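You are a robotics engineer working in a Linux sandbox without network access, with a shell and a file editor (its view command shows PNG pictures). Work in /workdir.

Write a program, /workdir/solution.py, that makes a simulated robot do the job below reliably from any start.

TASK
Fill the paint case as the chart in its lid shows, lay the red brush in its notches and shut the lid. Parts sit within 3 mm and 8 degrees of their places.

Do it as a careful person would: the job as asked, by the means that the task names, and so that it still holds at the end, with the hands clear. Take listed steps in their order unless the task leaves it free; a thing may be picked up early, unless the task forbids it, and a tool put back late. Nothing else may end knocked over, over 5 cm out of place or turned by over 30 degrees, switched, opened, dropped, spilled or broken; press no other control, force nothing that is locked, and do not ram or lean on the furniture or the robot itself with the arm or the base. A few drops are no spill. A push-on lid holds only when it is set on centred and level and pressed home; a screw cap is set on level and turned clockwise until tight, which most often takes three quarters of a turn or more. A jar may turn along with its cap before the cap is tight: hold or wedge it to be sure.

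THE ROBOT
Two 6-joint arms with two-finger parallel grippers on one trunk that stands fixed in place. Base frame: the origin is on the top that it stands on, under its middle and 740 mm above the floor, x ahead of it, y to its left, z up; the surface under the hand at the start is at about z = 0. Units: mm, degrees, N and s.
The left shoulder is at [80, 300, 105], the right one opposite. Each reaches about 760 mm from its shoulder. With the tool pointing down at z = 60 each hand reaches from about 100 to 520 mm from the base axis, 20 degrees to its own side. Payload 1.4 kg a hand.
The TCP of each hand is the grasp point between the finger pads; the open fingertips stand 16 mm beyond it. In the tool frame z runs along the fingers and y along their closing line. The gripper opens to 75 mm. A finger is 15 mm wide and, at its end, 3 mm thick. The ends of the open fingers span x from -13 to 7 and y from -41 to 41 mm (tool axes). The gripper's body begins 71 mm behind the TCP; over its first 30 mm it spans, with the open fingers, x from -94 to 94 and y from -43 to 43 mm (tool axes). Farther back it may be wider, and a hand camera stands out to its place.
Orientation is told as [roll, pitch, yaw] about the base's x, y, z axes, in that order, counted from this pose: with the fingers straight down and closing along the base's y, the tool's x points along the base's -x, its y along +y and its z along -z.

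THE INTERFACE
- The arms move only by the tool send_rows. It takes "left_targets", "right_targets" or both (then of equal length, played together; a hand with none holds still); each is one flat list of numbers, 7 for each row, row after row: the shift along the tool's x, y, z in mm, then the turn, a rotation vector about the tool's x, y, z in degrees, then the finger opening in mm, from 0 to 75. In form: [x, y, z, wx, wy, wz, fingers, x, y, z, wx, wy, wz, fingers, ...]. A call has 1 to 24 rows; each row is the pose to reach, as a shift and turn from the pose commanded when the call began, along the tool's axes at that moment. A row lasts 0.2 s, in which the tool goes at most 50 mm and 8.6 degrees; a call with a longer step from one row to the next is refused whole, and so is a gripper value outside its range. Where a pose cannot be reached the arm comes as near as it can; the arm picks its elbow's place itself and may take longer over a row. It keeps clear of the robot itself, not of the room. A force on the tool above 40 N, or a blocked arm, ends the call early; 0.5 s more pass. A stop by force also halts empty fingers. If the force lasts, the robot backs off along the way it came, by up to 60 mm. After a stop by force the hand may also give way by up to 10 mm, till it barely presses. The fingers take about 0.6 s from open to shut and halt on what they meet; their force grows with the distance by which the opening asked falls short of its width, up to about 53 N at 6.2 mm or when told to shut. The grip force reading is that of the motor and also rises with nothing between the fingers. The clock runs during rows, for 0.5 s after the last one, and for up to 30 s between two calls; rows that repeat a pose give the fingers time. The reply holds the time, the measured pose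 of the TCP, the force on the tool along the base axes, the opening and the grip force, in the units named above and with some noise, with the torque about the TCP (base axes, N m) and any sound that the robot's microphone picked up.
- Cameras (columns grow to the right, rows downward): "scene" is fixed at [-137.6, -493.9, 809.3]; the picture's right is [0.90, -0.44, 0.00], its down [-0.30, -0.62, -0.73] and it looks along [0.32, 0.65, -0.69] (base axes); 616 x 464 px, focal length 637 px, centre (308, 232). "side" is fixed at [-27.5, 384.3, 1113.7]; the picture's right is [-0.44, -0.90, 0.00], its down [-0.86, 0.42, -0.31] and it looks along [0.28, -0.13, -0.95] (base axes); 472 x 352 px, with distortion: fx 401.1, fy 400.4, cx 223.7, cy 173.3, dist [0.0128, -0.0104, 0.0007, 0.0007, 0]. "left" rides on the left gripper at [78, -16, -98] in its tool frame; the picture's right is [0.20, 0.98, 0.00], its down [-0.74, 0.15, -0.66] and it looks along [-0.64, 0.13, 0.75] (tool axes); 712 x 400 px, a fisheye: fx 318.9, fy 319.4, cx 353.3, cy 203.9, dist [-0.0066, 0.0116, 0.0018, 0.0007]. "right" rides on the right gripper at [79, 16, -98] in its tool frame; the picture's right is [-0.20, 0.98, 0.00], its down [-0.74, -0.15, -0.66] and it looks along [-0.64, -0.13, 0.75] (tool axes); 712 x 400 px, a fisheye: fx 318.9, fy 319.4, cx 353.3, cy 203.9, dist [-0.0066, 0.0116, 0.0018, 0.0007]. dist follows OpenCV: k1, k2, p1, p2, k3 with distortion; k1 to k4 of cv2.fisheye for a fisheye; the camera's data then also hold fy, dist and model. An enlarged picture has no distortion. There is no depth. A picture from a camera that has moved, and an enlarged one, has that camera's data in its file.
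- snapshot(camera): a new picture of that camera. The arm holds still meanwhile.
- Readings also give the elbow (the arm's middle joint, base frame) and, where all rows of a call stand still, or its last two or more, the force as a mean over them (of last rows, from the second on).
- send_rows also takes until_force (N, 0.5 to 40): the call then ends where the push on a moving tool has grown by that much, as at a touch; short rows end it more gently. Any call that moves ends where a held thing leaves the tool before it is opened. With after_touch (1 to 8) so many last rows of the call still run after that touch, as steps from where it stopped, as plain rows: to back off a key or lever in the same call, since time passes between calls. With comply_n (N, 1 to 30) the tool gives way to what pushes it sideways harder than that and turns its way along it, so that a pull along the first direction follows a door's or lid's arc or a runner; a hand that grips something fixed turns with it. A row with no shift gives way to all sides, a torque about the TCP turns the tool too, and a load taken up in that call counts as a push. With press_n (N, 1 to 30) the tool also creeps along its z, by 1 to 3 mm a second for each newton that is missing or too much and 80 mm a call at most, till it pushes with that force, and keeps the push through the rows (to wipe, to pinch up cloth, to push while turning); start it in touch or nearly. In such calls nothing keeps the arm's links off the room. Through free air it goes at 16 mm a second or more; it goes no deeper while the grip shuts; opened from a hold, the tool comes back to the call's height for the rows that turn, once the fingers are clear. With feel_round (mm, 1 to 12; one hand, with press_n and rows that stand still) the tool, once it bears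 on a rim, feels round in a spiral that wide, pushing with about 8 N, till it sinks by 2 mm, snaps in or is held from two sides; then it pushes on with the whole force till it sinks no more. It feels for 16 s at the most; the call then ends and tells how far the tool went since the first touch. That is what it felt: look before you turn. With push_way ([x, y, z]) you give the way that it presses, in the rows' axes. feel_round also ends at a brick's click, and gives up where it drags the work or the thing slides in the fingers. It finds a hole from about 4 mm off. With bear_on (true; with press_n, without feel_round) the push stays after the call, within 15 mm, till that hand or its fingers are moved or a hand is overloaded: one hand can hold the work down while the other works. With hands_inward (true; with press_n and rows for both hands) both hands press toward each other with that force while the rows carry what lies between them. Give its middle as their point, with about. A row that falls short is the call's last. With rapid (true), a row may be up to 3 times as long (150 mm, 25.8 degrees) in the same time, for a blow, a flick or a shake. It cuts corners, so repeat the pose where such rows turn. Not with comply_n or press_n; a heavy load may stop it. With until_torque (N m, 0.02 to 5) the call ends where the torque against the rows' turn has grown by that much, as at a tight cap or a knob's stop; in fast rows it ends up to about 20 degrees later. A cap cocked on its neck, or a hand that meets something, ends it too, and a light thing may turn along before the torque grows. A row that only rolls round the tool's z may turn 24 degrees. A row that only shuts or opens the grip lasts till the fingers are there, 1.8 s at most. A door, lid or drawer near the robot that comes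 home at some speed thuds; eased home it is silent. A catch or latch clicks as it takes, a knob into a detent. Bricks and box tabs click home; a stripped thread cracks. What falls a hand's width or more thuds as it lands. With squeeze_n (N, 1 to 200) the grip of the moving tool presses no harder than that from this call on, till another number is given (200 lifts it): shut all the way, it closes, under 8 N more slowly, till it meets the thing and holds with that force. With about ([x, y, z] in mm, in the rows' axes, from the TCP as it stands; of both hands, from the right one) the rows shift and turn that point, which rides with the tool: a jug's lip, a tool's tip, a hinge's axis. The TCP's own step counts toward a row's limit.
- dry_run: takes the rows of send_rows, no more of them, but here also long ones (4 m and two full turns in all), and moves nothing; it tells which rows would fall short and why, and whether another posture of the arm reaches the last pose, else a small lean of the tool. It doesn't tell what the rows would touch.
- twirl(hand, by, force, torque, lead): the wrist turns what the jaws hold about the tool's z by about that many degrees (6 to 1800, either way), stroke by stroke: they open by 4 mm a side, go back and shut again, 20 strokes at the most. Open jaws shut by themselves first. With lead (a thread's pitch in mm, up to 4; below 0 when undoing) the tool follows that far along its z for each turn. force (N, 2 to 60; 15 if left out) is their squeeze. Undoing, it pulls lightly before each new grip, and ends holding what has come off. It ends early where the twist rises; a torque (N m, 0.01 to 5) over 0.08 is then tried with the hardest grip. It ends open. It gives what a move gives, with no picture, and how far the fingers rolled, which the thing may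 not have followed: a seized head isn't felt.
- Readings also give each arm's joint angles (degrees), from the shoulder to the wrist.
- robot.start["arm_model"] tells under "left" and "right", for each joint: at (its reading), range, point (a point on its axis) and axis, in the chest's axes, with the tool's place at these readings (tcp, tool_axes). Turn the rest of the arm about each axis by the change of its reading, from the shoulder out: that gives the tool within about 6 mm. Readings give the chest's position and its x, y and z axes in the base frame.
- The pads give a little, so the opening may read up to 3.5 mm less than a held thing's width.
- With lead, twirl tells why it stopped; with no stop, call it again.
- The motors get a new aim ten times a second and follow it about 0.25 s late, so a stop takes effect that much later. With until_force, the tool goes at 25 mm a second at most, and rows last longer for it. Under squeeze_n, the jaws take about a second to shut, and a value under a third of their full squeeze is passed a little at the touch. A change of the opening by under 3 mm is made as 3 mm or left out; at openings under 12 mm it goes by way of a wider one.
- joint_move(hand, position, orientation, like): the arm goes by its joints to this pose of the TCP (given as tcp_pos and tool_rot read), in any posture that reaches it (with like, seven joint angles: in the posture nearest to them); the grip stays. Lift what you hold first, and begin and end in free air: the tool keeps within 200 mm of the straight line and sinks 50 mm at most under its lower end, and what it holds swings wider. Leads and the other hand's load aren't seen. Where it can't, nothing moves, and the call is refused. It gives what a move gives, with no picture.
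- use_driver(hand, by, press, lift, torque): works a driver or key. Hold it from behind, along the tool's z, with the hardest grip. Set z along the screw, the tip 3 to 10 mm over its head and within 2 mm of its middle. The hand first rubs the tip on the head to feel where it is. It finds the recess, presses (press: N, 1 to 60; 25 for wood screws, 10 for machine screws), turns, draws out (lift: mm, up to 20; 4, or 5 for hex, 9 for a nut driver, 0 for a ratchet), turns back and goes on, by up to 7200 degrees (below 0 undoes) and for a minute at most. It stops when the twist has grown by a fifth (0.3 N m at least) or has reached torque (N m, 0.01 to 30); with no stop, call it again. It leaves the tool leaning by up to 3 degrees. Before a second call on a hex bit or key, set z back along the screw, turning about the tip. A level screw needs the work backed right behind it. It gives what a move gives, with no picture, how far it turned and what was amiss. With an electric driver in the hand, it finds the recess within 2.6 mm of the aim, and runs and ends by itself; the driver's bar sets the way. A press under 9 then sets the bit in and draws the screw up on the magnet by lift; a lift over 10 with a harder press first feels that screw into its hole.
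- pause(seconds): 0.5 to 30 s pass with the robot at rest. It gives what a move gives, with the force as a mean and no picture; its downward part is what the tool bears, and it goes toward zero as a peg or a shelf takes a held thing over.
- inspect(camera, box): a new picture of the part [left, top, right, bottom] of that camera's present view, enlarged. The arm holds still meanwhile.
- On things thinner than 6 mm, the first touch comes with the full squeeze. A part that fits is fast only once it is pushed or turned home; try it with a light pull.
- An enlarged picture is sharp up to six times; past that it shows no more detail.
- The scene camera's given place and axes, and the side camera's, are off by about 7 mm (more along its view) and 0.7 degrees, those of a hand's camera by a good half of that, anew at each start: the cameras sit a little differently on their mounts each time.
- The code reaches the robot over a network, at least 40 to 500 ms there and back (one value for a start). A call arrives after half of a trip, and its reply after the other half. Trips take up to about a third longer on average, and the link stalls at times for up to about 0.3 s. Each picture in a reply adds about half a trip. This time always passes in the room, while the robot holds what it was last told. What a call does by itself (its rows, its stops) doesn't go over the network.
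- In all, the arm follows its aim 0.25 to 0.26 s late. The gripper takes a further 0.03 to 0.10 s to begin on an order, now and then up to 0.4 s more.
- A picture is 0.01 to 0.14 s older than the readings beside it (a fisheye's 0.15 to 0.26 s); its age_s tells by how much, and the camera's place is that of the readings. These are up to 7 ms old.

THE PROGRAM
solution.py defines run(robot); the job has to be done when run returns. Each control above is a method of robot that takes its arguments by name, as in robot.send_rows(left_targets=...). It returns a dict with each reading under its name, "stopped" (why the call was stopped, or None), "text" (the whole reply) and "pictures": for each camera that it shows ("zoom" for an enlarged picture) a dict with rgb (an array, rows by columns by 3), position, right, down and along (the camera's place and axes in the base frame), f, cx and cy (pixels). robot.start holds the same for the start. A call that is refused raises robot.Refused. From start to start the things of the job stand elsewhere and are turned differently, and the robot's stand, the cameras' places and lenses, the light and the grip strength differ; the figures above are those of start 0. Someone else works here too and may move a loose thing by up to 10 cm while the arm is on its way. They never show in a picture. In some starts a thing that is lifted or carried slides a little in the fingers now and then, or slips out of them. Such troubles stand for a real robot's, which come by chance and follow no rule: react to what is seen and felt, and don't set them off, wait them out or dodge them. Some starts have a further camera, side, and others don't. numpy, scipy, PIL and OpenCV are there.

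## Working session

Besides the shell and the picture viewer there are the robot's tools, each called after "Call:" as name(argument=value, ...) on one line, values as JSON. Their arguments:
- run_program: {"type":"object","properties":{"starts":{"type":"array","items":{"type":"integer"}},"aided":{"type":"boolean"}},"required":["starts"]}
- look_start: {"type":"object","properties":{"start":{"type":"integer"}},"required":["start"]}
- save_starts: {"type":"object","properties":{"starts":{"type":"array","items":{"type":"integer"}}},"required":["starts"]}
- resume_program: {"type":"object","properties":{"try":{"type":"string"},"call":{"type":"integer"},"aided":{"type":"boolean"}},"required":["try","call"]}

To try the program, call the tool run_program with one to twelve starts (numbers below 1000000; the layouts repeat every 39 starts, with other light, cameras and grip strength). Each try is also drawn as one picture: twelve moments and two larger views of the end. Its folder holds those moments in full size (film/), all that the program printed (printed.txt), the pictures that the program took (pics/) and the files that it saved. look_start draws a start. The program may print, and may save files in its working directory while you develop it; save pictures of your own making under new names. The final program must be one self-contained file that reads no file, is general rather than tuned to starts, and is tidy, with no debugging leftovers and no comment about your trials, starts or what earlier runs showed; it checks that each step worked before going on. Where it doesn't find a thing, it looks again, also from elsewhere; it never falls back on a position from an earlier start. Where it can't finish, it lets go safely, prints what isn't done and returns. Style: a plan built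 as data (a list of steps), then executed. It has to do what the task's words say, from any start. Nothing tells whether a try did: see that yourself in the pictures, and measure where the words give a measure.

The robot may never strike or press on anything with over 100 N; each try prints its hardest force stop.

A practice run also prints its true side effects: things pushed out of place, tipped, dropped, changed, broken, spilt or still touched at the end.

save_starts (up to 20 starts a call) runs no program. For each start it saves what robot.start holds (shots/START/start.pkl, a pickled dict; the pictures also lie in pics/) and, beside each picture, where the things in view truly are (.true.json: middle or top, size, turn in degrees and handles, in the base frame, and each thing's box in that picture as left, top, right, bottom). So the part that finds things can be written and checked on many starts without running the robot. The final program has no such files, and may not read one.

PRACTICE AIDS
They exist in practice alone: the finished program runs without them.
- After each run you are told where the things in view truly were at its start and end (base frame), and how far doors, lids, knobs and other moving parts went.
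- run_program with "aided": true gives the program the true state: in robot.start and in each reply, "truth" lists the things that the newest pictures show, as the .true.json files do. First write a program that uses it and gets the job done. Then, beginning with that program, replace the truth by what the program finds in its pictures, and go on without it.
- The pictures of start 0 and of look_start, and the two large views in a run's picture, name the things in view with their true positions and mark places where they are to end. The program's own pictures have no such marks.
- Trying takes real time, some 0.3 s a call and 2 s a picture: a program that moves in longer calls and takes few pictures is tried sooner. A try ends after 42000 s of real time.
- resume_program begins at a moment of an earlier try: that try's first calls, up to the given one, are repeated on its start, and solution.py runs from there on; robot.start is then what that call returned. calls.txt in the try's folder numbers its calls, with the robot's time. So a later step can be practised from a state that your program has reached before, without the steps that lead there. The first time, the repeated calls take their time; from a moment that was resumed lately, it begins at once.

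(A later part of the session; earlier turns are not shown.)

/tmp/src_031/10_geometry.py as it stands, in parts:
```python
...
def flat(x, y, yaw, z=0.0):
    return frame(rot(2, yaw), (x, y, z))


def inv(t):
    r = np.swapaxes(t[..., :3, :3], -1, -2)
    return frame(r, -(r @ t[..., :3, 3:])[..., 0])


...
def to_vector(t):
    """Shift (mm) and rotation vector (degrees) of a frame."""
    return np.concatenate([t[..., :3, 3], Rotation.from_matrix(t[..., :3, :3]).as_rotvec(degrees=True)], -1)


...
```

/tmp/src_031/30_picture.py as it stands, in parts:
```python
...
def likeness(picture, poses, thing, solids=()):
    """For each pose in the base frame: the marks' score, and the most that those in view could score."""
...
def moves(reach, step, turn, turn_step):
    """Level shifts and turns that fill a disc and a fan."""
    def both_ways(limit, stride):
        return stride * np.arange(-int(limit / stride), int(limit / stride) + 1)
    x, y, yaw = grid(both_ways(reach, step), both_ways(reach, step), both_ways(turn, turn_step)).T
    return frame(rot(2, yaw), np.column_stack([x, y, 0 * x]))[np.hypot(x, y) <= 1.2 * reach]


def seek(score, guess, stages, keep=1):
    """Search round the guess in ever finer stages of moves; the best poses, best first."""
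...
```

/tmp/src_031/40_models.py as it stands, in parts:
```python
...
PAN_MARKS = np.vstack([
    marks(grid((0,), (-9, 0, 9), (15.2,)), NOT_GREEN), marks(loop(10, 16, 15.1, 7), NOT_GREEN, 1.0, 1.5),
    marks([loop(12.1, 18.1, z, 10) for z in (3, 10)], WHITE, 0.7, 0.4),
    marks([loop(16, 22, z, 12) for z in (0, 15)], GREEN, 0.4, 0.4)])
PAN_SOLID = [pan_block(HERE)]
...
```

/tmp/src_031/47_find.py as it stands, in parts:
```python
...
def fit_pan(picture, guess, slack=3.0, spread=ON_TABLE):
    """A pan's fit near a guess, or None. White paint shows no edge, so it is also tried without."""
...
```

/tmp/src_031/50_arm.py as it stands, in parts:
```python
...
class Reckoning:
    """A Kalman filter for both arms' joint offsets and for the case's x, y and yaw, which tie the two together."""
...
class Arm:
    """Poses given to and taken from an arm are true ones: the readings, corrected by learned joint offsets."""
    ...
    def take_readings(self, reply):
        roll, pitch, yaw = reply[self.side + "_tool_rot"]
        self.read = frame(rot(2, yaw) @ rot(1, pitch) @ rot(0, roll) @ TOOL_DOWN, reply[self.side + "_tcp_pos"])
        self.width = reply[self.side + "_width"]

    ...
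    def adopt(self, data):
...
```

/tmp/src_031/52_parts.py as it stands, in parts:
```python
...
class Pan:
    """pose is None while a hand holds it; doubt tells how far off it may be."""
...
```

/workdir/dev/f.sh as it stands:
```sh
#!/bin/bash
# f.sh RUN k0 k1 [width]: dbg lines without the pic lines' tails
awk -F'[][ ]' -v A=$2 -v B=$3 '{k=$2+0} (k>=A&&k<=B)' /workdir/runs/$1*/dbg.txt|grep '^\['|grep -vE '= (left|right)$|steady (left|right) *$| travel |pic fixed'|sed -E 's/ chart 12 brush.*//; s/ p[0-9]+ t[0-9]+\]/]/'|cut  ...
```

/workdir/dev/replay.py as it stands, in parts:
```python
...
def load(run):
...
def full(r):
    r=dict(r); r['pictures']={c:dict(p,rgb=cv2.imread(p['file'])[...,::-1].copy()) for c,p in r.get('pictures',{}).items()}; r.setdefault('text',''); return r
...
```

```bash
cd /workdir; cat dev/harness.py; cat dev/seats.py; cat dev/rows.py
```

```text
# ---- development harness (not part of the solution) ----
import pickle, time, traceback, sys
np.set_printoptions(precision=1, suppress=True, linewidth=200)
class Proxy:
    def __init__(s, robot):
        s._r = robot; s.Refused = robot.Refused; s.log = []; s.npic = 0; s.t0 = time.time(); s.clock = 0; s.inside = 0
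        s.start = robot.start
        if 'left' not in s.start.get('pictures', {}):
            s.start = dict(robot.send_rows(left_targets=[0, 0, 0, 0, 0, 0, 75] * 5, right_targets=[0, 0, 0, 0, 0, 0, 75] * 5)); pics = {}
            for c in ('scene', 'side', 'left', 'right'):
                with suppress(robot.Refused): pics.update(robot.snapshot(camera=c)['pictures'])
            s.start['pictures'] = pics
        s._note('start', {}, s.start)
    def _note(s, name, kw, r):
        s.log.append((name, kw, {k: ({c: {a: b for a, b in p.items() if a != 'rgb'} for c, p in v.items()} if k == 'pictures' else v) for k, v in r.items() if k != 'text' or r.get('stopped')}))
        s.npic += bool(r.get('pictures')); s.clock = r.get('clock', s.clock)
        if r.get('truth') and r.get('pictures'): s.now = r['truth']
        if r.get('stopped'): dbg('STOP', name, r['stopped'][:200])
        for l in r.get('text', '').split('\n'):
            if 'sound' in l or 'heard' in l: dbg('SOUND', l[:150])
    def __getattr__(s, name):
        def call(**kw):
            t = time.time(); r = getattr(s._r, name)(**kw); s.inside += time.time() - t; s._note(name, kw, r); return r
        return call
PX = None; DBG = []; DEPTH = [0]
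def dbg(*a):
    DBG.append('[%d p%d t%d] ' % ((len(PX.log) - 1, PX.npic - 1, PX.clock) if PX else (0, 0, 0)) + ' ' * DEPTH[0] + ' '.join(str(x) for x in a))
    if globals().get('LIVE'): print(DBG[-1])
def wrapm(cls, name, after):
    f = getattr(cls, name) if not isinstance(cls, dict) else cls[name]
    def g(*a, **k):
        r = f(*a, **k); after(r, *a, **k); return r
    if isinstance(cls, dict): cls[name] = g
    else: setattr(cls, name, g)
def short(x):
    if isinstance(x, np.ndarray) and x.shape == (4, 4): return '(%.0f %.0f %.0f y%.0f t%.0f)' % (*x[:3, 3], yaw_of(x), min(tilt_of(x), 180 - tilt_of(x)))
    if isinstance(x, Arm): return x.side
    if isinstance(x, (Pan, Brush)): return x.NAME + short(x.pose)
    if isinstance(x, Move): return 'Move(%.1f %s w%.0f %s ->%s)' % (x.rating, x.arm.side, x.grip.width, short(x.grip.tool), short(x.goal))
    if isinstance(x, Fork): return 'Fork(%s)' % ' '.join(short(v) for v in vars(x).values())
    if isinstance(x, Step): return x.name
    if isinstance(x, (int, str, bool)) or x is None: return str(x)
    if isinstance(x, float): return '%.1f' % x
    if isinstance(x, (list, tuple)): return '[%s%s]' % (' '.join(short(v) for v in x[:2]), ' +%d' % (len(x) - 2) if len(x) > 2 else '')
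    return ''
def trace(cls, name):
    if name not in (cls if isinstance(cls, dict) else vars(cls)): return
    f = getattr(cls, name) if not isinstance(cls, dict) else cls[name]
    def g(*a, **k):
        dbg(name, *filter(None, [short(v) for v in (*a, *k.values())])); DEPTH[0] += 1; t = time.process_time(); n = len(DBG)
        try:
            r = f(*a, **k)
            note = ('= ' + short(r) if r is not None else '') + (' (%.0fs cpu)' % (time.process_time() - t) if time.process_time() - t > 3 and len(DBG) == n else '')
            if len(DBG) == n: DBG[-1] += ' ' + note
            elif r is not None and short(r): dbg(note)
            return r
        except Exception as e:
            if not getattr(e, 'told', 0): dbg('!!', type(e).__name__, e); e.told = 1
            raise
        finally: DEPTH[0] -= 1
    if isinstance(cls, dict): cls[name] = g
    else: setattr(cls, name, g)
def terr(pose, name):
    T = [t for t in getattr(PX, 'now', []) if t['name'] == name]
    if pose is None or not T: return None
    t = min(T, key=lambda t: norm(pose[:2, 3] - t['centre'][:2]))
    return int(norm(pose[:2, 3] - t['centre'][:2])), int(round(wrap(yaw_of(pose) - t['yaw'], 180 if name == 'paint pan' else 360)))
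def _took(r, sc, picture, arm=None):
    dbg('pic', arm.side if arm else 'fixed', 'case', None if r is None else ('%.2f' % r.share, terr(r.pose, 'paint case')), 'pans', len(sc.pans), 'as', len(sc.assignment()), 'chart', sum(map(bool, sc.swatches)), 'brush', terr(sc.brush.pose, 'watercolour brush') if sc.brush is not None else '-', arm.offsets if arm else '')
wrapm(Scene, 'take_in', _took)
for _n in ('attempt pick set_down put_aside seat_pan confirm_seat confirm_brush lay_in_notches move_aside clear_behind_lid best_hold look_round ease_lid_down take_lid turn_lid leave_lid_open steady let_go is_in_after_all ' + globals().get('MORE', '')).split(): trace(globals(), _n)
for _n in 'view look_again scan_fixed travel look_where_it_fell'.split(): trace(Rig, _n)
wrapm(Rig, '__init__', lambda r, rig, robot: globals().__setitem__('RIG', rig))
_run = run
def run(robot):
    global PX
    PX = Proxy(robot)
    try: _run(PX)
    except Exception: traceback.print_exc(file=sys.stdout); dbg(traceback.format_exc())
    finally:
        print('calls', len(PX.log), 'pics', PX.npic, 'clock', PX.clock, 'real %.0f' % (time.time() - PX.t0), 'robot %.0f' % PX.inside)
        if not globals().get('LIVE'):
            pickle.dump(PX.log, open('log.pkl', 'wb')); open('dbg.txt', 'w').write('\n'.join(DBG) + '\n')
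"""seats.py dbg.txt...: one line per seating: h=hover look, s=sunk look, | = retry"""
import sys,re
for f in sys.argv[1:]:
    out=[];cur=None
    for l in open(f):
        if re.search(r'\] +seat_pan ',l): cur=[l.split()[-2][0]+l.split()[-1]+':']; out.append(cur)
        elif ' gaps ' in l and cur is not None:
            c='s' if 'sunk' in l else 'h'
            if c=='h' and cur[-1]=='s': cur.append('|')
            cur.append(c)
        elif '!!' in l and cur is not None and cur[-1] in 'sh': cur.append('!')
        elif 'let_go' in l: cur=None
    print(f.split('/')[1],' '.join(''.join(c) for c in out))
import sys; sys.path.insert(0,'/workdir/dev')
from replay import load
import numpy as np
L=load(sys.argv[1]); s=sys.argv[2]
for k in range(int(sys.argv[3]),int(sys.argv[4])+1):
    n,a,r=L[k][:3]
    if n!='send_rows': continue
    t=a.get(s+'_targets')
    if t: print(k,len(t)//7,np.round(t[-7:]).astype(int), np.round(r[s+'_tcp_pos']).astype(int), np.round(r[s+'_tool_rot']).astype(int), np.round(r[s+'_joint angles']).astype(int), r[s+'_width'], r['clock'], r.get('stopped'))
```

```bash
cd /workdir; sed -n 125,215p src/52_parts.py; dev/f.sh 031_start41 292 307 170; dev/f.sh 031_start41 353 382 170 | cut -c1-150; cat dev/pm.py; python dev/pm.py 31_41 2 640 305 369 380 388
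```

```text
        """Its fit in a close picture, the same way round as it was thought to be; or None."""
        return (self.stands or self.doubt <= 10) and self.fit_near(picture) or self.fit_round(picture)

    def fit_round(self, picture):
        middle = shift(*apply(self.pose, PAN_MIDDLE))
        guesses = middle @ moves(10, 5, 20, 20) @ inv(middle) @ self.pose
        rating, fit = max((rate_fallen_pan(picture, guess, self.colour) for guess in guesses), key=lambda pair: pair[0])
        return fit if rating > 0.45 else None

    def fit_near(self, picture):
        stages = [moves(9, 3, 10, 5), moves(2, 1, 4, 2)] if self.stands else []
        guesses = [self.pose, *seek(lambda poses: likeness(picture, poses, PAN_MARKS, PAN_SOLID)[0], self.pose, stages)]
        fits = [fit_pan(picture, guess, slack, (5, 5, 5, 4, 4, 4)) for guess in guesses for slack in (2.5, 4.5)]
        return max(filter(None, fits), key=lambda fit: fit.share * fit.found, default=None)


@dataclass(eq=False)
class Brush:
    """Its x runs from the middle toward the bristles."""
    pose: np.ndarray
    doubt: float

    NAME, SQUEEZE, MIDDLE = "brush", 20, (0, 0, 0)
    BALLS = balls(line((-74, 0, 0), (74, 0, 0), 12), BRUSH_RADIUS)
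    block, edges, tumbled = staticmethod(brush_block), staticmethod(brush_edges), False

    @staticmethod
    def on_table(pose):
        return level(pose, BRUSH_RADIUS)

    @staticmethod
    def ways_to_lie(_):
        return shift(z=BRUSH_RADIUS + 1.5)[None], [0.0]

    def grips(self, pose, places=(-15, 0, 15)):
        """Being round, it can be taken off its rest by leaning fingers."""
        z = pose[2, 3]
        lowest, width = -min(5.0, z - 0.8), 2 * BRUSH_RADIUS
        opening = width + (NARROW_GAPE if z == LAID_Z else GAPE)
        squares = [(shift(x) @ grip_frame(heading, pitch, lowest), -0.06 * abs(pitch) - 0.1 * abs(x))
                   for heading in (0, 180) for pitch in PITCHES for x in places]
        return [Grip(frame(rot(0, lean)) @ square, square, width, opening + abs(lean) / 6, liking - 0.12 * abs(lean))
                for square, liking in squares for lean in ((0, 17, -17, 34, -34) if z == REST_Z else (0,))]

    def makeshift_grips(self):
        return self.grips(self.pose, (-24, 24))

    def locate(self, picture):
        """Its fit in a close picture, or None. Off its rest it may lie aslant on something."""
        guesses = [seek(lambda poses: likeness(picture, poses, BRUSH_MARKS)[0], picture.at_height(self.pose, z),
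                        [moves(12, 2, 6, 2), moves(2, 1, 1, 1)])[0] for z in (25.0, REST_Z, 11.0, BRUSH_RADIUS)]
        slants = frame(rot(1, np.array([0.0] if self.pose[2, 3] == REST_Z else [0, 6, -6])))
        fits = [fit_brush(picture, guess @ slant, 4.5, 4.0) for guess in guesses for slant in slants]
        return max(filter(None, fits), key=lambda fit: fit.found * fit.share, default=None)


class Load:
    """A part in a hand. gripped is its frame in the tool's as the pads squared it, held that as last seen."""

    SLIPS = shift(z=12) @ from_vector(grid((0, -4, 4), (0,), (0, 4, 8), (0,), (0, -12, 12), (0,))) @ shift(z=-12)

    def __init__(self, part, seen, width):
        self.part, self.width = part, width
        self.closing = np.abs(seen[1, :3]) == np.abs(seen[1, :3]).max()
        axis = seen[:3, :3] @ self.closing
        square = Rotation.from_rotvec(np.cross(axis * np.sign(axis[1]), (0, 1, 0))).as_matrix()
        self.gripped = self.held = frame(square @ seen[:3, :3], seen[:3, 3])
        self.held[1, 3] -= apply(self.held, part.MIDDLE)[1]

    def balls(self):
        return np.column_stack([apply(self.held, self.part.BALLS[:, :3]), self.part.BALLS[:, 3]])

    def find(self, picture, tool):
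        """See how the part sits now. Between the pads it can only slide along them and turn about the closing line."""
        def fit(guess, slide, turn):
            spread = np.r_[np.where(self.closing, 0.4, slide), np.where(self.closing, turn, 0.7)]
            return fit_edges(picture, tool @ guess, self.part.edges, reaches(picture, tool, 2.0), spread)

        def rating(slid):
            change = to_vector(inv(tool @ self.gripped) @ slid.pose)
            return slid.share - 0.01 * norm(change[:3]) - 0.005 * norm(change[3:])

        best = fit(self.gripped, 0.7, 1.0)
        if best.share < 0.8:
            slipped = max((fit(slip @ self.gripped, 3.0, 6.0) for slip in self.SLIPS), key=rating)
            dbg('  load %.2f/%d slipped %.2f/%d' % (best.share, best.shown, slipped.share, slipped.shown), to_vector(inv(tool @ self.gripped) @ slipped.pose))  #D
            if rating(slipped) > best.share + 0.06 and slipped.found > best.found and slipped.share > 0.5:
                best, self.gripped = slipped, inv(tool) @ slipped.pose
        if best.share < 0.42:
            raise Awkward(f"the {self.part.NAME} is not seen in the hand")
        self.held = inv(tool) @ best.pose
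[294]   gaps [-0.1  0.4] h -2.0 pan [ 0.7 -0.2  0.8  5.   6.   0. ] held [-0.9  0.  22.2] sunk
[296]   gaps [-0.1  0.5] h -4.9 pan [ 0.6 -0.  -4.6  0.6  0.5  0.1] held [-0.9  0.  22.2] sunk
[296]   let_go left 48.0 
[298]   confirm_seat left pan(274 189 6 y-126 t1) 6
[299]    lodged 0 [-0.1  0.4 -0.4  0.2 -1.   0. ]
[299]    lodged 1 [ 0.  -0.2 -0.3  0.1 -0.   0. ]
[299]    lodged 6 [ 0.9 -0.2 -0.4 -0.5 -1.9  0.1]
[299] attempt fill well 2 of the front row
[299]  is_in_after_all 7 = False
[299]  look_where_it_fell 
[299]  pick pan(96 -28 0 y160 t0) Move(20.5 left w36 (-3 0 24 y-0 t20) ->(254 161 6 y54 t0))
[301]    pic left case ('0.88', (9, 0)) pans 5 as 5
[303]   pic left case ('0.92', (10, 0)) pans 5 as 5
[305]   colour [0.2  0.47 0.16] [0.23 0.52 0.19] 3.8747291306294716
[305]   close [-1.   0.7 -1.2  1.   9.  -0. ] [-0.7  0.3 -0.   1.1  0.7  4.2]
[307]   down [-0.3 -2.1 -0.8  0.2 -0.4 -0.4]
[353]   !! Awkward the pan did not go into its well
[353]  set_down left
[355]     load 0.73/119 slipped 0.73/119 [-0.1 -0.1 -0.3 -0.1  0.   0.1]
[358]   let_go left 51.2 
[361]   pic left case None pans 5 as 5
[363]   pic left case None pans 5 as 5
[363]  look_where_it_fell 
[363] attempt fill well 2 of the front row
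[363]  is_in_after_all 7 = False
[363]  look_where_it_fell 
[363]  pick pan(210 297 0 y80 t0) Move(22.6 left w36 (5 -0 24 y-0 t20) ->(252 162 6 y53 t0))
[366]   pic left case ('0.78', (9, 0)) pans 5 as 5
[368]   colour [0.22 0.57 0.18] [0.2  0.47 0.16] 3.987623034656657
[368]   close [ 0.8  0.3  0.1 -0.  -0.6 -0.7] [-0.6  0.   0.3  0.9  0.6  4.5]
[370]   down [ 0.6 -0.3  3.  -0.  -0.   0.2]
[372]  seat_pan left 7
[374]    pic left case ('0.79', (9, 0)) pans 5 as 5
[376]   pic left case ('0.89', (9, 0)) pans 5 as 5
[377]   gaps [-1.2 -1.7] h 25.5 pan [ 1.7 -2.2 25.2 -0.8 -0.1 -0.2] held [ 3.8 -0.1 21.4] 
[379]   gaps [3.9 3.6] h 6.4 pan [-3.2  3.   9.   4.4  5.7 -0.3] held [ 4.7 -0.  20.4] 
[382]   gaps [2.1 0. ] h -1.2 pan [-1.3 -0.5  1.9  5.2  7.2 -0.5] held [ 4.7 -0.  20.4] sunk
"""pm.py RUN cols width call... : montage of the pictures of these log calls"""
import sys; sys.path.insert(0,'/workdir/dev')
from replay import *
L=load(sys.argv[1]); cols,w=int(sys.argv[2]),int(sys.argv[3]); ims=[]
for a in sys.argv[4:]:
    ks=range(int(a.split('-')[0]),int(a.split('-')[1])+1) if '-' in a else [int(a)]
    for k in ks:
        for c,p in L[k][2].get('pictures',{}).items():
            i=cv2.imread(p['file']); i=cv2.resize(i,(w,int(i.shape[0]*w/i.shape[1])),interpolation=cv2.INTER_AREA); cv2.putText(i,str(k),(4,18),0,.6,(0,0,255),2); ims.append(i)
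h=max(i.shape[0] for i in ims); M=np.zeros((h*-(-len(ims)//cols),w*cols,3),np.uint8)
for k,i in enumerate(ims): M[(k//cols)*h:(k//cols)*h+i.shape[0],(k%cols)*w:(k%cols+1)*w]=i
cv2.imwrite('/workdir/view/m.png',M)
```

View /workdir/view/m.png

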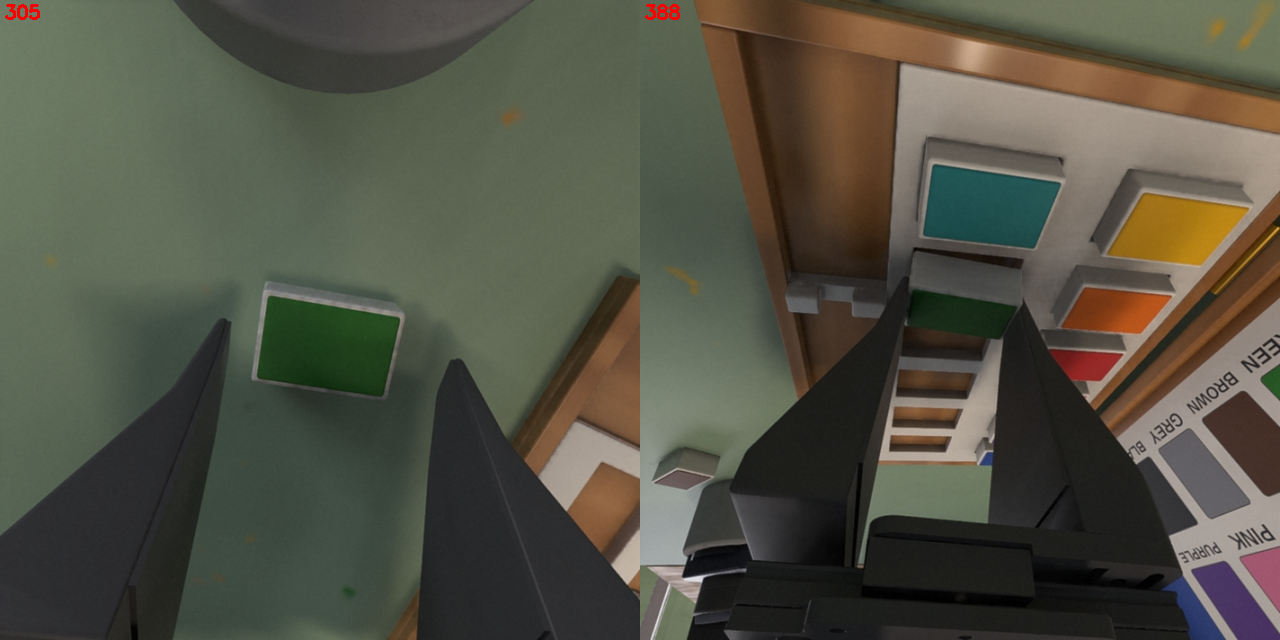

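```bash
cd /workdir; cat dev/replay.py | head -50; cat dev/ctx.py; sed -n 1,60p src/40_models.py; grep -n "def fit_pan" -A14 src/47_find.py; grep -n "def fit_edges" -A48 src/30_picture.py
```

```text
"""replay(run, upto) -> namespace with RIG after replaying logged replies; own=True uses the run's own solution.py"""
import sys,glob,pickle,os,time,cv2,numpy as np
class End(BaseException): pass
def folder(run):
    r,_,s=str(run).partition("_"); return sorted(glob.glob("/workdir/runs/%03d_%s"%(int(r),"start"+s if s else "*")))[0]
def load(run):
    d=folder(run); L=pickle.load(open(d+'/log.pkl','rb'))
    files=sorted(glob.glob(d+'/pics/*.png'),key=lambda f:(int(os.path.basename(f).split('_')[0]),f)); k=0
    first=[f for f in files if os.path.basename(f).startswith('000_')]; rest=[f for f in files if f not in first]
    resumed=L[0][2]['clock']>1
    for c,p in L[0][2]['pictures'].items(): p['file']=rest.pop(0) if resumed else d+'/pics/000_%s.png'%c
    for n,kw,r in L[1:]:
        for c,p in r.get('pictures',{}).items(): p['file']=rest[k]; k+=1
    return L
def full(r):
    r=dict(r); r['pictures']={c:dict(p,rgb=cv2.imread(p['file'])[...,::-1].copy()) for c,p in r.get('pictures',{}).items()}; r.setdefault('text',''); return r
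class Replay:
    class Refused(Exception): pass
    def __init__(s,run,upto=10**9): s.L=load(run); s.k=0; s.upto=upto; s.start=full(s.L[0][2])
    def __getattr__(s,name):
        def call(**kw):
            s.k+=1
            if s.k>s.upto or s.k>=len(s.L): raise End()
            if s.L[s.k][0]!=name: print('DIVERGED at',s.k,name,s.L[s.k][0]); raise End()
            return full(s.L[s.k][2])
        return call
def space(own=None,live=False):
    G={'__name__':'sol'}
    if own: exec(compile(open(folder(own)+'/solution.py').read(),'sol','exec'),G)
    else:
        for f in sorted(glob.glob('/workdir/src/*.py'))+['/workdir/dev/harness.py']: exec(compile(open(f).read(),f,'exec'),G)
    G['LIVE']=live
    return G
def replay(run,upto=10**9,own=False,live=False,G=None):
    G=G or space(run if own else None,live); G['PX']=G['Proxy'](Replay(run,upto))
    try: G['_run'](G['PX'])
    except End: pass
    return G
from lib import *
from replay import load, full
_C={}
def ctx(run,k):
    """Picture (fingers hidden) and context of call k"""
    if run not in _C: _C[run]=(load(run),pickle.load(open('/tmp/rec_%s.pkl'%run,'rb'))[1])
    L,C=_C[run]; c=C[k]; data=list(full(L[k][2])['pictures'].values())[0]
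    p=Picture(data,c['gain']); p.pose=c['tool']@c['mount']
    for hull in finger_hulls(c['width']): p.hide(apply(inv(c['mount']),hull),p.focal[0]*0.002)
    return p,c
def crop(p,P,half=90,scale=4,pts=(),stretch=True):
    u=p.pixels(np.array([P]))[0].astype(int); x0,y0=np.clip(u-half,0,p.size-2*half)
    im=p.rgb[y0:y0+2*half,x0:x0+2*half]
    if stretch: im=255*np.clip(im/np.percentile(im,97),0,1)**.8
    im=cv2.resize(np.clip(im,0,255).astype(np.uint8),None,fx=scale,fy=scale,interpolation=cv2.INTER_CUBIC)
    for Q,c in pts:
        for v in p.pixels(Q):
            if (abs(v)<5000).all(): cv2.circle(im,tuple(np.round(((v-(x0,y0)+.5)*scale-.5)*16).astype(int).tolist()),20,c,-1,cv2.LINE_AA,4)
    return im


# ---------------------------------------------------------------------------
# How the things look
# ---------------------------------------------------------------------------

FOUR_WAYS = np.array([(1.0, 0, 0), (-1, 0, 0), (0, 1, 0), (0, -1, 0)])
PAN_MARKS = np.vstack([
    marks(grid((0,), (-9, 0, 9), (15.2,)), NOT_GREEN), marks(loop(10, 16, 15.1, 7), NOT_GREEN, 1.0, 1.5),
    marks([loop(12.1, 18.1, z, 10) for z in (3, 10)], WHITE, 0.7, 0.4),
    marks([loop(16, 22, z, 12) for z in (0, 15)], GREEN, 0.4, 0.4)])
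PAN_SOLID = [pan_block(HERE)]
BLOB_CORE = marks(grid((-6, 0, 6), (-6, 0, 6), (15,)), NOT_GREEN)
BLOB_RING = marks(apply(frame(rot(2, np.arange(0, 360, 30))), [(34, 0, 7)]), GREEN, 1.0, 0.0)
BRUSH_MARKS = np.vstack([
    marks(line((-73, 0, 0), (FERRULE[0] - 3, 0, 0), 5), RED),
    marks(grid((-65, -55, 15, 25), (-3.2, 3.2), (0,)), RED, 0.3, 0.0),
    marks(grid(np.linspace(-70, 60, 10), (-11, 11), (0,)), NOT_RED, 0.2, 1.0),
    marks(grid((-92, -84, 37, 44, 51), (0,), (0,)), NOT_RED, 0.4, 1.0),
    marks(grid((38, 46, 54, 68), (0,), (0,)), NOT_GREEN, 0.7, 0.7),
    marks(grid((35, 47, 55), (0,), (0,)), WHITE, 0.7, 0.0), marks(grid((-100, -92, -84), (0,), (0,)), NOT_WHITE, 0.3, 0.5),
    marks(grid((-90, -70, 70, 90), (-22, 22), (0,)), GREEN, 0.3, 0.0)])


def paint_edges(eye, step):
    x, y = PAINT_HALF
    return outline((-x, -y, PAINT_Z[0]), (x, y, PAINT_Z[1]), 0.0, eye, step, WHITE_BEGINS)


def pan_edges(eye, painted=True):
    """The outline of a pan and of its paint; if no paint shows, the near edges of its top or bottom instead."""
    half = np.r_[PAN[:2] / 2, 0]
    rows = [outline(-half, half + (0, 0, PAINT_Z[0]), PAN_ROUND, eye, 1.5, ANY_EDGE)]
    if eye[2] > PAN[2] and painted:
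        return np.vstack(rows + [paint_edges(eye, 1.5)])
    for outward in FOUR_WAYS:
        if (eye - outward * half) @ outward > 0 and not 0 <= eye[2] <= PAN[2]:
            middle = outward * half + (0, 0, PAN_ROUND if eye[2] < 0 else PAINT_Z[0] - PAN_ROUND)
            along = np.cross(outward, (0, 0, 1)) * (half - 1)
            rows.append(edge_points(middle - along, middle + along, outward, 1.5, ANY_EDGE))
    return np.vstack(rows)


def turned_outline(xs, radii, eye, kind):
    """Edges along the silhouette of a body that is round about its x."""
    toward, slopes = unit(eye * (0, 1, 1)), np.gradient(radii, xs)
    cosines = (radii + slopes * (eye[0] - xs)) / (eye @ toward)
    xs, radii, slopes, cosines = (values[np.abs(cosines) < 1, None] for values in (xs, radii, slopes, cosines))
    rows = []
    for side in (1, -1):
        radial = cosines * toward + side * np.sqrt(1 - cosines ** 2) * np.cross((1, 0, 0), toward)
        points, outward = xs * (1, 0, 0) + radii * radial, unit(radial - slopes * (1, 0, 0))
        rows.append(np.hstack([points, unit(np.cross(outward, eye - points)), outward, np.full_like(xs, kind)]))
    return np.vstack(rows)


def brush_edges(eye):
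    """The outlines of the red handle with its round end and of the bristles, and the ferrule's two rims."""
    cap = np.radians(np.arange(-88, 0, 5))
    shaft = np.arange(BRUSH_END - BRUSH_HALF, FERRULE[0], 6)
63:def fit_pan(picture, guess, slack=3.0, spread=ON_TABLE):
64-    """A pan's fit near a guess, or None. White paint shows no edge, so it is also tried without."""
65-    for painted, least in ((True, 0.62), (False, 0.7)):
66-        fit = fit_edges(picture, guess, partial(pan_edges, painted=painted), reaches(picture, guess, slack), spread)
67-        if fit.share > least and fit.found > 22:
68-            return fit
69-    return None
70-
71-
72-def find_pans(picture, places):
73-    """Fits of the pans that stand upright on the table at any of these places."""
74-    def score(poses):
75-        return match(picture, poses, PAN_MARKS, PAN_SOLID)
76-
77-    places = places[picture.shows(picture.pixels(places), 0) & (picture.sharpness(places) > 0.42)]
262:def fit_edges(picture, guess, edges_from, reaches, spread, prior=None):
263-    """Move a thing (base frame) till its edges lie on the picture's, held to the prior within the spread."""
264-    pose = inv(picture.pose) @ guess
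265-    prior = pose if prior is None else inv(picture.pose) @ prior
266-    stiffness = np.diag(1 / np.square(spread))
267-    probes = from_vector(np.eye(6) * 0.01)
268-    for reach in reaches:
269-        edges = edges_from(inv(pose)[:3, 3])
270-        found, normal, weight = find_edges(picture, pose, edges, reach)
271-        shown = ~np.isnan(weight)
272-        points, found, normal, weight = edges[shown, :3], found[shown], normal[shown], weight[shown]
273-        scale = max(0.7, reach / 2.5)
274-
275-        def misses(p):
276-            return ((picture.project(apply(p, points)) - found) * normal).sum(-1)
277-
278-        for _ in range(3):
279-            miss = misses(pose)
280-            slopes = (misses(pose @ probes) - miss).T / 0.01
281-            w = weight / (1 + (miss / scale) ** 2) ** 2 / scale ** 2
282-            information = slopes.T @ (slopes * w[:, None]) + stiffness
283-            pull = slopes.T @ (w * miss) + stiffness @ to_vector(inv(prior) @ pose)
284-            pose = pose @ from_vector(-np.linalg.solve(information, pull))
285-    return Fit(picture.pose @ pose, weight @ (np.abs(misses(pose)) < 1.2), len(points), np.linalg.inv(information))
```

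```bash
cd /workdir; cat dev/lib.py | head -20; cat > dev/at.py <<'E'
from lib import *
from replay import load, full
_L={}
def at(run,k,side,offsets=None):
    """(arm, picture) at call k, with the mount from the first pictures"""
    L=_L.setdefault(run,None) or load(run); _L[run]=L
    class R: start=full(L[0][2])
    arm=Arm(R,side,Reckoning())
    if offsets is not None: arm.reckoning.state[Reckoning.SLOTS[side]]=offsets
    j=k
    while side+'_tcp_pos' not in L[j][2]: j-=1
    arm.take_readings(L[j][2]); arm.sent=arm.read
    data=list(full(L[k][2])['pictures'].values())[0]
    return arm,arm.adopt(data)
E
cat > dev/t32.py <<'E'
from at import *
np.set_printoptions(precision=1,suppress=True)
arm,p=at('31_41',305,'left',[-0.7,0.3,0,1.1,0.7,4.2])
pan=Pan(flat(96,-28,160),5.0,[(3,np.array([.2,.5,.17]))])
guesses=[pan.pose,*seek(lambda poses: likeness(p,poses,PAN_MARKS,PAN_SOLID)[0],pan.pose,[moves(9,3,10,5),moves(2,1,4,2)])]
for t in (4,2,1.2):
  for g in guesses:
    for slack in (2.5,4.5):
        f=fit_pan(p,g,slack,(5,5,5,t,t,4))
        if f: print(t,to_vector(inv(pan.pose)@f.pose),round(f.share,2),round(f.found),np.sqrt(np.diag(f.covariance)))
E
cd dev; OMP_NUM_THREADS=1 python t32.py; cd ..; grep -h ' close ' runs/03[01]*/dbg.txt runs/02[789]*/dbg.txt | sed -E 's/.*close \[//; s/\].*//' | awk '{t=sqrt($4*$4+$5*$5); if(t>3) print; n++} END{print n}'
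```

```text
import sys,glob,pickle,time,json,os
sys.path.insert(0,'/workdir/dev')
dbg=lambda *a:None
for f in sorted(glob.glob('/workdir/src/*.py')): exec(compile(open(f).read(),f,'exec'))
np.set_printoptions(precision=2,suppress=True,linewidth=190)
def rpose(r,h):
    a=r[h+'_tool_rot'];return frame(rot(2,a[2])@rot(1,a[1])@rot(0,a[0])@TOOL_DOWN,r[h+'_tcp_pos'])
def loadlog(run): return pickle.load(open(glob.glob(f'/workdir/runs/{run}*')[0]+'/log.pkl','rb'))
def hide_hand0(p,T,w,grow=20):
    C=inv(p.pose)@T
    for s in(1,-1):
        for a,b in zip(FINGER,FINGER[1:]):
            pts=np.array([(x,s*(w/2+y),z) for z,f,bk,t in(a,b) for x in(f,bk) for y in(0,t)]);p.hide(apply(C,pts),grow)
    p.hide(apply(C,grid((-96,15),(-60,60),(-55,-75))),grow)
def draw(p,pts=(),scale=1):
    im=np.clip(p.rgb,0,255).astype(np.uint8).copy();im[p.hidden>0]=(im[p.hidden>0]*.6+(0,0,60)).astype(np.uint8)
    if scale!=1: im=cv2.resize(im,None,fx=scale,fy=scale,interpolation=cv2.INTER_CUBIC)
    for P,c in pts:
        for u in p.pixels(P):
            if (abs(u)<5000).all(): cv2.circle(im,tuple(np.round(((u+.5)*scale-.5)*16).astype(int).tolist()),20,c,-1,cv2.LINE_AA,4)
4 [ -2.6  -3.9 -10.1   1.8   9.3  -1.2] 0.68 112 [0.  0.1 0.8 0.3 0.7 0.1]
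4 [ 2.9 -4.7 -2.1 -0.5 -1.  -0.9] 0.74 121 [0.1 0.2 0.2 0.7 0.2 0.2]
4 [ 3.  -4.7 -2.1 -0.5 -1.  -0.9] 0.74 121 [0.1 0.2 0.2 0.7 0.2 0.2]
4 [ 2.9 -4.7 -2.1 -0.6 -1.  -0.9] 0.74 121 [0.1 0.2 0.2 0.7 0.2 0.2]
2 [ -3.8  -5.5 -17.3   0.2   9.5  -1. ] 0.87 100 [0.  0.2 0.4 0.9 0.3 0.1]
2 [ 3.6 -4.5  2.9  0.6 -0.4 -1.2] 1.0 164 [0.1 0.1 0.2 0.5 0.2 0.1]
2 [ 3.  -4.6 -2.1 -0.5 -1.  -0.9] 0.74 121 [0.1 0.1 0.2 0.7 0.2 0.2]
1.2 [ -1.5  -3.9 -14.7   0.9   2.1  -1.2] 0.83 95 [0.1 0.1 0.3 0.7 0.3 0.2]
1.2 [ 3.6 -4.5  2.9  0.5 -0.4 -1.1] 1.0 164 [0.1 0.1 0.2 0.4 0.2 0.1]
1.2 [ 3.  -4.6 -2.1 -0.3 -1.  -1. ] 0.74 121 [0.1 0.1 0.2 0.6 0.2 0.2]
-0.7 -0.6  0.1  1.9  8.8 -0.4
-1.2 -0.8  0.8 -3.9  1.1 -0.4
 -4.   -3.5 -10.1  -8.   11.1   0.6
 2.6  0.3 -1.1  3.4  0.4 -0.4
 1.8 -0.5  0.1  0.3  3.3 -0.7
-1.   0.7 -1.2  1.   9.  -0. 
-0.4 -1.3  1.  -3.  -0.2 -0.2
119
```

```bash
cd /workdir; grep -n "^def shift" -A4 src/10_geometry.py; grep -n "^def frame" -A8 src/10_geometry.py; awk -F'[][ ]' '{k=$2+0} (k>=30&&k<=135)' runs/031_start53/dbg.txt | grep -vE 'steady|pic fixed' | sed -E 's/ chart 12 brush.*//; s/ p[0-9]+ t[0-9]+\]/]/' | cut -c1-130 | head -120; cat src/64_lid.py
```

```text
39:def shift(x=0.0, y=0.0, z=0.0):
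40-    return frame(p=(x, y, z))
41-
42-
43-def flat(x, y, yaw, z=0.0):
32:def frame(r=np.eye(3), p=(0, 0, 0)):
33-    r, p = np.asarray(r, float), np.asarray(p, float)
34-    t = np.zeros(np.broadcast_shapes(r.shape[:-2], p.shape[:-1]) + (4, 4))
35-    t[..., :3, :3], t[..., :3, 3], t[..., 3, 3] = r, p, 1
36-    return t
37-
38-
39-def shift(x=0.0, y=0.0, z=0.0):
40-    return frame(p=(x, y, z))
[30]   pic left case None pans 10 as 10
[30]   = left
[30]  view
[32]   pic left case ('0.76', (4, -1)) pans 10 as 10
[32]   = left
[32]  view
[34]   pic left case ('0.78', (4, -1)) pans 10 as 10
[34]   = left
[34]  view
[36]   pic left case ('0.77', (5, -1)) pans 10 as 10
[36]   = left
[36]  view
[39]   pic left case ('0.84', (4, -1)) pans 10 as 10
[39]   = left
[39]  view
[41]   pic left case None pans 10 as 10
[41]   = left
[41]  view
[43]   pic left case ('0.86', (5, -1)) pans 10 as 10
[43]   = left
[43] attempt see how much room there is
[43]  look_round [  +15] 5 
[43] attempt fetch out pans from behind the lid
[43]  best_hold [pan(433 -166 0 y-91 t0)] = Fork(left -104 -1   30.0) (7s cpu)
[43]  take_lid Fork(left -104 -1   30.0)
[43]   travel right (225 -395 130 y150 t10)
[43]    !! Blocked no clear way for the right arm
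[43]  travel right (225 -395 130 y150 t10)
[43]   !! Blocked no clear way for the right arm
[43]  leave_lid_open Fork(left -104 -1   30.0) 
[43]  look_where_it_fell 
[43] attempt fetch out pans from behind the lid
[43]  best_hold [pan(433 -166 0 y-91 t0)] = Fork(left -104 -1   30.0) (6s cpu)
[43]  take_lid Fork(left -104 -1   30.0)
[43]   travel right (225 -395 130 y150 t10)
[43]    !! Blocked no clear way for the right arm
[43]  travel right (225 -395 130 y150 t10)
[43]   !! Blocked no clear way for the right arm
[43]  leave_lid_open Fork(left -104 -1   30.0) 
[43]  look_where_it_fell 
[43] attempt fetch out pans from behind the lid
[43]  best_hold [pan(433 -166 0 y-91 t0)] = Fork(left -104 -1   30.0) (7s cpu)
[43]  take_lid Fork(left -104 -1   30.0)
[43]   travel right (225 -395 130 y150 t10)
[43]    !! Blocked no clear way for the right arm
[43]  travel right (225 -395 130 y150 t10)
[43]   !! Blocked no clear way for the right arm
[43]  leave_lid_open Fork(left -104 -1   30.0) 
[43]  look_where_it_fell 
[43] attempt fill well 1 of the back row
[43]  is_in_after_all 0 = False
[43]  look_where_it_fell 
[43]  pick pan(310 -450 0 y153 t0) Move(23.8 right w36 (1 -0 23 y-0 t0) ->(341 -93 6 y-91 t0))
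[43]   travel left (247 267 205 y170 t25) 
[44]   travel right (310 -449 83 y153 t0) 52.0 
[46]   pic right case None pans 10 as 10
[46]   !! Moved the pan was not where it had been
[46]  look_where_it_fell 
[46] attempt fill well 1 of the back row
[46]  is_in_after_all 0 = False
[46]  look_where_it_fell 
[46]  pick pan(315 -483 0 y152 t0) Move(23.6 right w36 (1 -0 23 y-0 t0) ->(341 -93 6 y-91 t0))
[46]   travel right (314 -483 83 y152 t0) 52.0 
[48]   pic right case None pans 10 as 10
[49]   colour [0.89 0.61 0.04] [0.91 0.63 0.05] 3.080970681106056
[51]   colour [1.01 0.7  0.05] [0.89 0.61 0.04] 3.8184485203026313
[51]   close [-0.5  1.2  0.1  0.4 -0.5  0. ] [-0.9  0.2 -0.4 -1.3  0.6  0.9]
[53]   down [ 0.6 -1.2 -0.2 -0.3 -0.3 -0.1]
[55]  seat_pan right 0
[55]   travel right (341 -94 59 y-91 t0) True
[57]    pic right case ('0.86', (6, 0)) pans 10 as 10
[59]   pic right case ('0.84', (6, 0)) pans 10 as 10
[60]   gaps [-2.4 -1.3] h 23.9 pan [ 3.2 -1.7 24.   0.2 -0.3 -0.7] held [-1.5  0.  22.9] 
[62]   gaps [6.  0.8] h 5.3 pan [-5.5  0.1  7.6  3.4  6.   0.5] held [-1.3  0.1 22.7] 
[64]   gaps [2.6 2.1] h 4.7 pan [-1.9  1.6  7.4  4.6  6.  -0.3] held [-1.3  0.1 22.7] 
[68]   gaps [0.2 1. ] h -3.2 pan [ 0.6  0.4 -0.1  5.4  6.7 -0.3] held [-1.3  0.1 22.7] sunk
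[70]   gaps [0.2 0.7] h -3.1 pan [ 0.6  0.1  0.1  5.5  6.9 -0.3] held [-1.3  0.1 22.7] sunk
[72]   gaps [-0.1  0.2] h -5.0 pan [ 0.6 -0.3 -4.7  0.4  0.7  0.2] held [-1.3  0.1 22.7] sunk
[72]   let_go right 48.0 
[74]   confirm_seat right pan(342 -91 6 y-90 t1) 0
[75]    lodged 0 [ 0.6 -0.  -0.5  0.5 -1.4 -0.2]
[75] attempt fill well 2 of the back row
[75]  is_in_after_all 1 = False
[75]  look_where_it_fell 
[75]  look_again
[75]   scan_fixed
[89]   view
[91]    pic right case ('0.81', (4, -1)) pans 10 as 10
[91]    = right
[91]   view
[93]    pic right case None pans 10 as 10
[93]    = right
[93]   view
[95]    pic right case ('0.83', (6, -1)) pans 10 as 10
[95]    = right
[95]   view
[97]    pic right case ('0.84', (5, -1)) pans 10 as 10
[97]    = right
[97]   view
[99]    pic right case ('0.85', (3, -1)) pans 10 as 10
[99]    = right
[99]   view
[101]    pic right case None pans 10 as 10
[101]    = right
[101]   view
[103]    pic right case None pans 10 as 10
[103]    = right
[103]   view
[105]    pic right case ('0.84', (6, -1)) pans 10 as 10
[105]    = right
[105]   look_where_it_fell 
[105]  clear_behind_lid
[105]   best_hold [pan(434 -164 0 y-91 t0)] = Fork(left -104 -1   30.0) (8s cpu)
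[105]   take_lid Fork(left -104 -1   30.0)
[105]    travel right (225 -395 130 y150 t10) 
[106]    travel left (414 -64 160 y-125 t59) 75.0 True
[108]     pic left case None pans 10 as 10
[110]    pic left case ('0.81', (6, 0)) pans 10 as 10
[113]    turn_lid Fork(left -104 -1   30.0) 95.0 
[116]    lid width 0.0


# ---------------------------------------------------------------------------
# Turning the lid
# ---------------------------------------------------------------------------

OVERLAP, PLAY, LET_DOWN = 17.0, 9.0, -4.0


def fork_frame(x, flip, slope, slant, angle):
    """The tool frame, in the case's, and the opening that put the lid's edge between the fingers.

    The fingers point along a lid of the angle slope, turned sideways by slant. Over the last degrees the
    lower one stays above the case's rim and slides out from under the lid; angles below 0 draw it on.
    """
    edge = apply(lid_frame(HERE, max(angle, 0)), (x, -LID_LENGTH, LID_INNER))
    axes = frame(rot(0, -slope), edge)
    skew, thick = np.radians(slope - max(angle, 0)), LID_OUTER - LID_INNER
    depth = OVERLAP + thick * max(0.0, -np.sin(skew))
    outer = PLAY + max(thick * np.cos(skew), thick / np.cos(skew) + depth * np.tan(skew))
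    inner = max(min(0.0, depth * np.tan(skew)) - PLAY * ramp(angle, 80, LID_OPEN), outer - 3 - OPEN)
    opening, tip = min(OPEN, outer - inner), apply(axes, (0, depth, inner))
    if tip[2] < TRAY_Z + 4:
        tip[1:] = edge[1] + (edge[2] - TRAY_Z - 4) / np.tan(np.radians(slope)) + 3 * min(angle, 0), TRAY_Z + 4
    r = axes[:3, :3] @ rot(2, slant) @ rot(0, -90) @ rot(2, 90 + 90 * flip)
    return frame(r, tip + axes[:3, 2] * opening / 2) @ shift(z=-TIP_Z), opening


@dataclass
class Fork:
    """A way to turn the lid with its edge loosely between the open fingers, so that it can neither fall nor slam.

    first and last are the fingers' slope and slant with the lid open and at the angle end.
    """
    arm: Arm
    x: float
    flip: int
    first: np.ndarray
    last: np.ndarray
    end: float

    def at(self, angle):
        slope, slant = self.last + (self.first - self.last) * ramp(angle, max(self.end, 0), LID_OPEN)
        return fork_frame(self.x, self.flip, slope, slant, angle)

    def sweep(self, case, start, end, step):
        angles = np.linspace(start, end, int(abs(end - start) / step) + 2)
        tools, openings = zip(*map(self.at, angles))
        return angles, case @ np.array(tools), np.array(openings)

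    def drawn_back(self, case, angle, distance):
        slope = self.first[0] if angle == LID_OPEN else self.last[0]
        return case @ shift(*rot(0, -slope) @ (0, -distance, 0)) @ self.at(angle)[0]


def lid_shell(case, angle):
    """The lid as a hollow tray with its tab."""
    lid, (x, y) = lid_frame(case, max(angle, 0)), (CASE_HALF[0], -LID_LENGTH)
    return [block(lid, low, high) for low, high in (
        ((-x, y, 13), (x, 0, LID_OUTER)), ((-x, y, LID_INNER), (x, y + 7, LID_OUTER)),
        ((-x, y, LID_INNER), (7 - x, 0, LID_OUTER)), ((x - 7, y, LID_INNER), (x, 0, LID_OUTER)),
        ((-19, y - 13, 8), (19, y, LID_OUTER + 1)))]


def rate_fork_frames(rig, arm, space, angle, tools, openings):
    """How well a hand can stand at these frames with the lid at the angle; -inf if not at all."""
    room = space.room(tools)
    gaps = np.full(len(tools), -99.0)
    gaps[room > 4] = space.gaps(shift(z=8 * (angle < 20)) @ tools[room > 4])
    for k in np.flatnonzero(gaps > 2):
        gaps[k] = min(gaps[k], 8 + Space(arm, lid_shell(rig.scene.case, angle), openings[k]).gaps(tools[k])[0])
    return np.where(gaps > 2, np.minimum(gaps, 12) + 0.4 * np.minimum(room, 14), -np.inf)


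def ways_to_fork(rig, end, sides=tuple(SIDE)):
    """Forks that can turn the lid from open to the angle, best first."""
    scene, found = rig.scene, []
    slants = np.arange(-60, 61, 15)
    starts = grid((47, 55, 65, 75, 88, 100, 112), slants)
    ends = grid([slope for slope in (30, 37, 45, 55, 65, 75) if abs(slope - max(end, 0)) <= 55], slants)
    for side in sides:
        arm, mate = rig.arms[side], rig.arms[other(side)]
        space = Space(arm, scene.low_blocks() + [scene.table], OPEN, None, mate.balls(rig.berth(mate)))

        def best(x, flip, options, angle):
            tools, openings = zip(*(fork_frame(x, flip, *option, angle) for option in options))
            ratings = rate_fork_frames(rig, arm, space, angle, scene.case @ np.array(tools), openings)
            ratings -= 0.06 * np.abs(options[:, 1]) + 0.002 * np.maximum(np.abs(options[:, 0] - angle) - 15, 0) ** 2
            return [(ratings[k], options[k]) for k in np.argsort(-ratings)[:2] if ratings[k] > -np.inf]

        for x, flip in itertools.product((-104, -90, 90, 104) + (-50, 50) * (end > 20), (-1, 1)):
            firsts = best(x, flip, starts, LID_OPEN)
            for (a, first), (b, last) in itertools.product(firsts, best(x, flip, ends, end) if firsts else []):
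                fork = Fork(arm, x, flip, first, last, end)
                stops = [(LID_OPEN, fork.drawn_back(scene.case, LID_OPEN, 40), OPEN),
                         *list(zip(*fork.sweep(scene.case, LID_OPEN, end, 14)))[1:-1]]
                worst = min(rate_fork_frames(rig, arm, space, angle, tool[None], [opening])[0] for angle, tool, opening in stops)
                if worst > -np.inf:
                    found.append((a + b + worst, fork))
                    break
    return [fork for _, fork in sorted(found, key=lambda pair: -pair[0])]


def take_lid(rig, fork):
    """Put the fingers round the open lid's edge and ease it forward."""
    arm, scene, case = fork.arm, rig.scene, rig.scene.case
    rig.park(rig.arms[other(arm.side)])
    rig.travel(arm, fork.drawn_back(case, LID_OPEN, 40), OPEN, wary=True)
    rig.glance(arm)
    if shifted(case, scene.case):
        raise Moved("the case")
    arm.follow([fork.drawn_back(scene.case, LID_OPEN, distance) for distance in (33, 16, 0)], [OPEN] * 3, 1)
    turn_lid(rig, fork, 95.0)
    if not feels_lid(arm):
        raise Setback("the lid is not between the fingers")
    turn_lid(rig, fork, fork.end)


def turn_lid(rig, fork, angle):
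    arm, scene = fork.arm, rig.scene
    angles, tools, openings = fork.sweep(scene.case, scene.lid, angle, 2.0)
    reached = -1
    try:
        arm.follow(tools, openings, 10)
    except Setback:
        reached = np.argmin(norm(tools[:, :3, 3] - arm.tool[:3, 3]))
        raise
    finally:
        arm.at_lid, scene.lid = tools[reached], max(angles[reached], 0)


def feels_lid(arm):
    """Whether the lid is between the fingers."""
    opening = arm.opening
    arm.move(opening=0, squeeze_n=4)
    width = arm.width
    arm.move(opening=opening)
    dbg('lid width', width)  #D
    return width > 8


def leave_lid_open(rig, fork):
    arm, scene = fork.arm, rig.scene
    if arm.at_lid is not None:
        try:
            turn_lid(rig, fork, LID_OPEN)
        finally:
            arm.at_lid, scene.lid = None, LID_OPEN
        arm.move([fork.drawn_back(scene.case, LID_OPEN, distance) for distance in (0, 40)], OPEN)
        rig.glance(arm)


def imagine_held_lid(rig, fork, question):
    """The answer to a question about the scene, if the lid were held by this fork."""
    fork.arm.at_lid, rig.scene.lid = rig.scene.case @ fork.at(fork.end)[0], fork.end
    try:
        return question()
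    finally:
        fork.arm.at_lid, rig.scene.lid = None, LID_OPEN


def best_hold(rig, parts):
    """The fork that leaves the other hand the best grips on parts behind the lid, or None."""
    def grips_left(fork, makeshift):
        return imagine_held_lid(rig, fork, lambda: [max(20 + best_grip(rig, part, makeshift), 0) for part in parts])

    forks = [(0.03 * angle - 0.4 * rank, fork) for side, angle in itertools.product(SIDE, (55.0, 30.0))
             for rank, fork in enumerate(ways_to_fork(rig, angle, [side]))]
    best, best_rating = None, 0.0
    for makeshift in (False, True):
        for liking, fork in forks:
            grips = grips_left(fork, makeshift) if liking > 0 or not makeshift else [0]
            if any(grips) and sum(grips) + liking > best_rating:
                best, best_rating = fork, sum(grips) + liking
        if best_rating > 21 * len(parts):
            break
    return best
```

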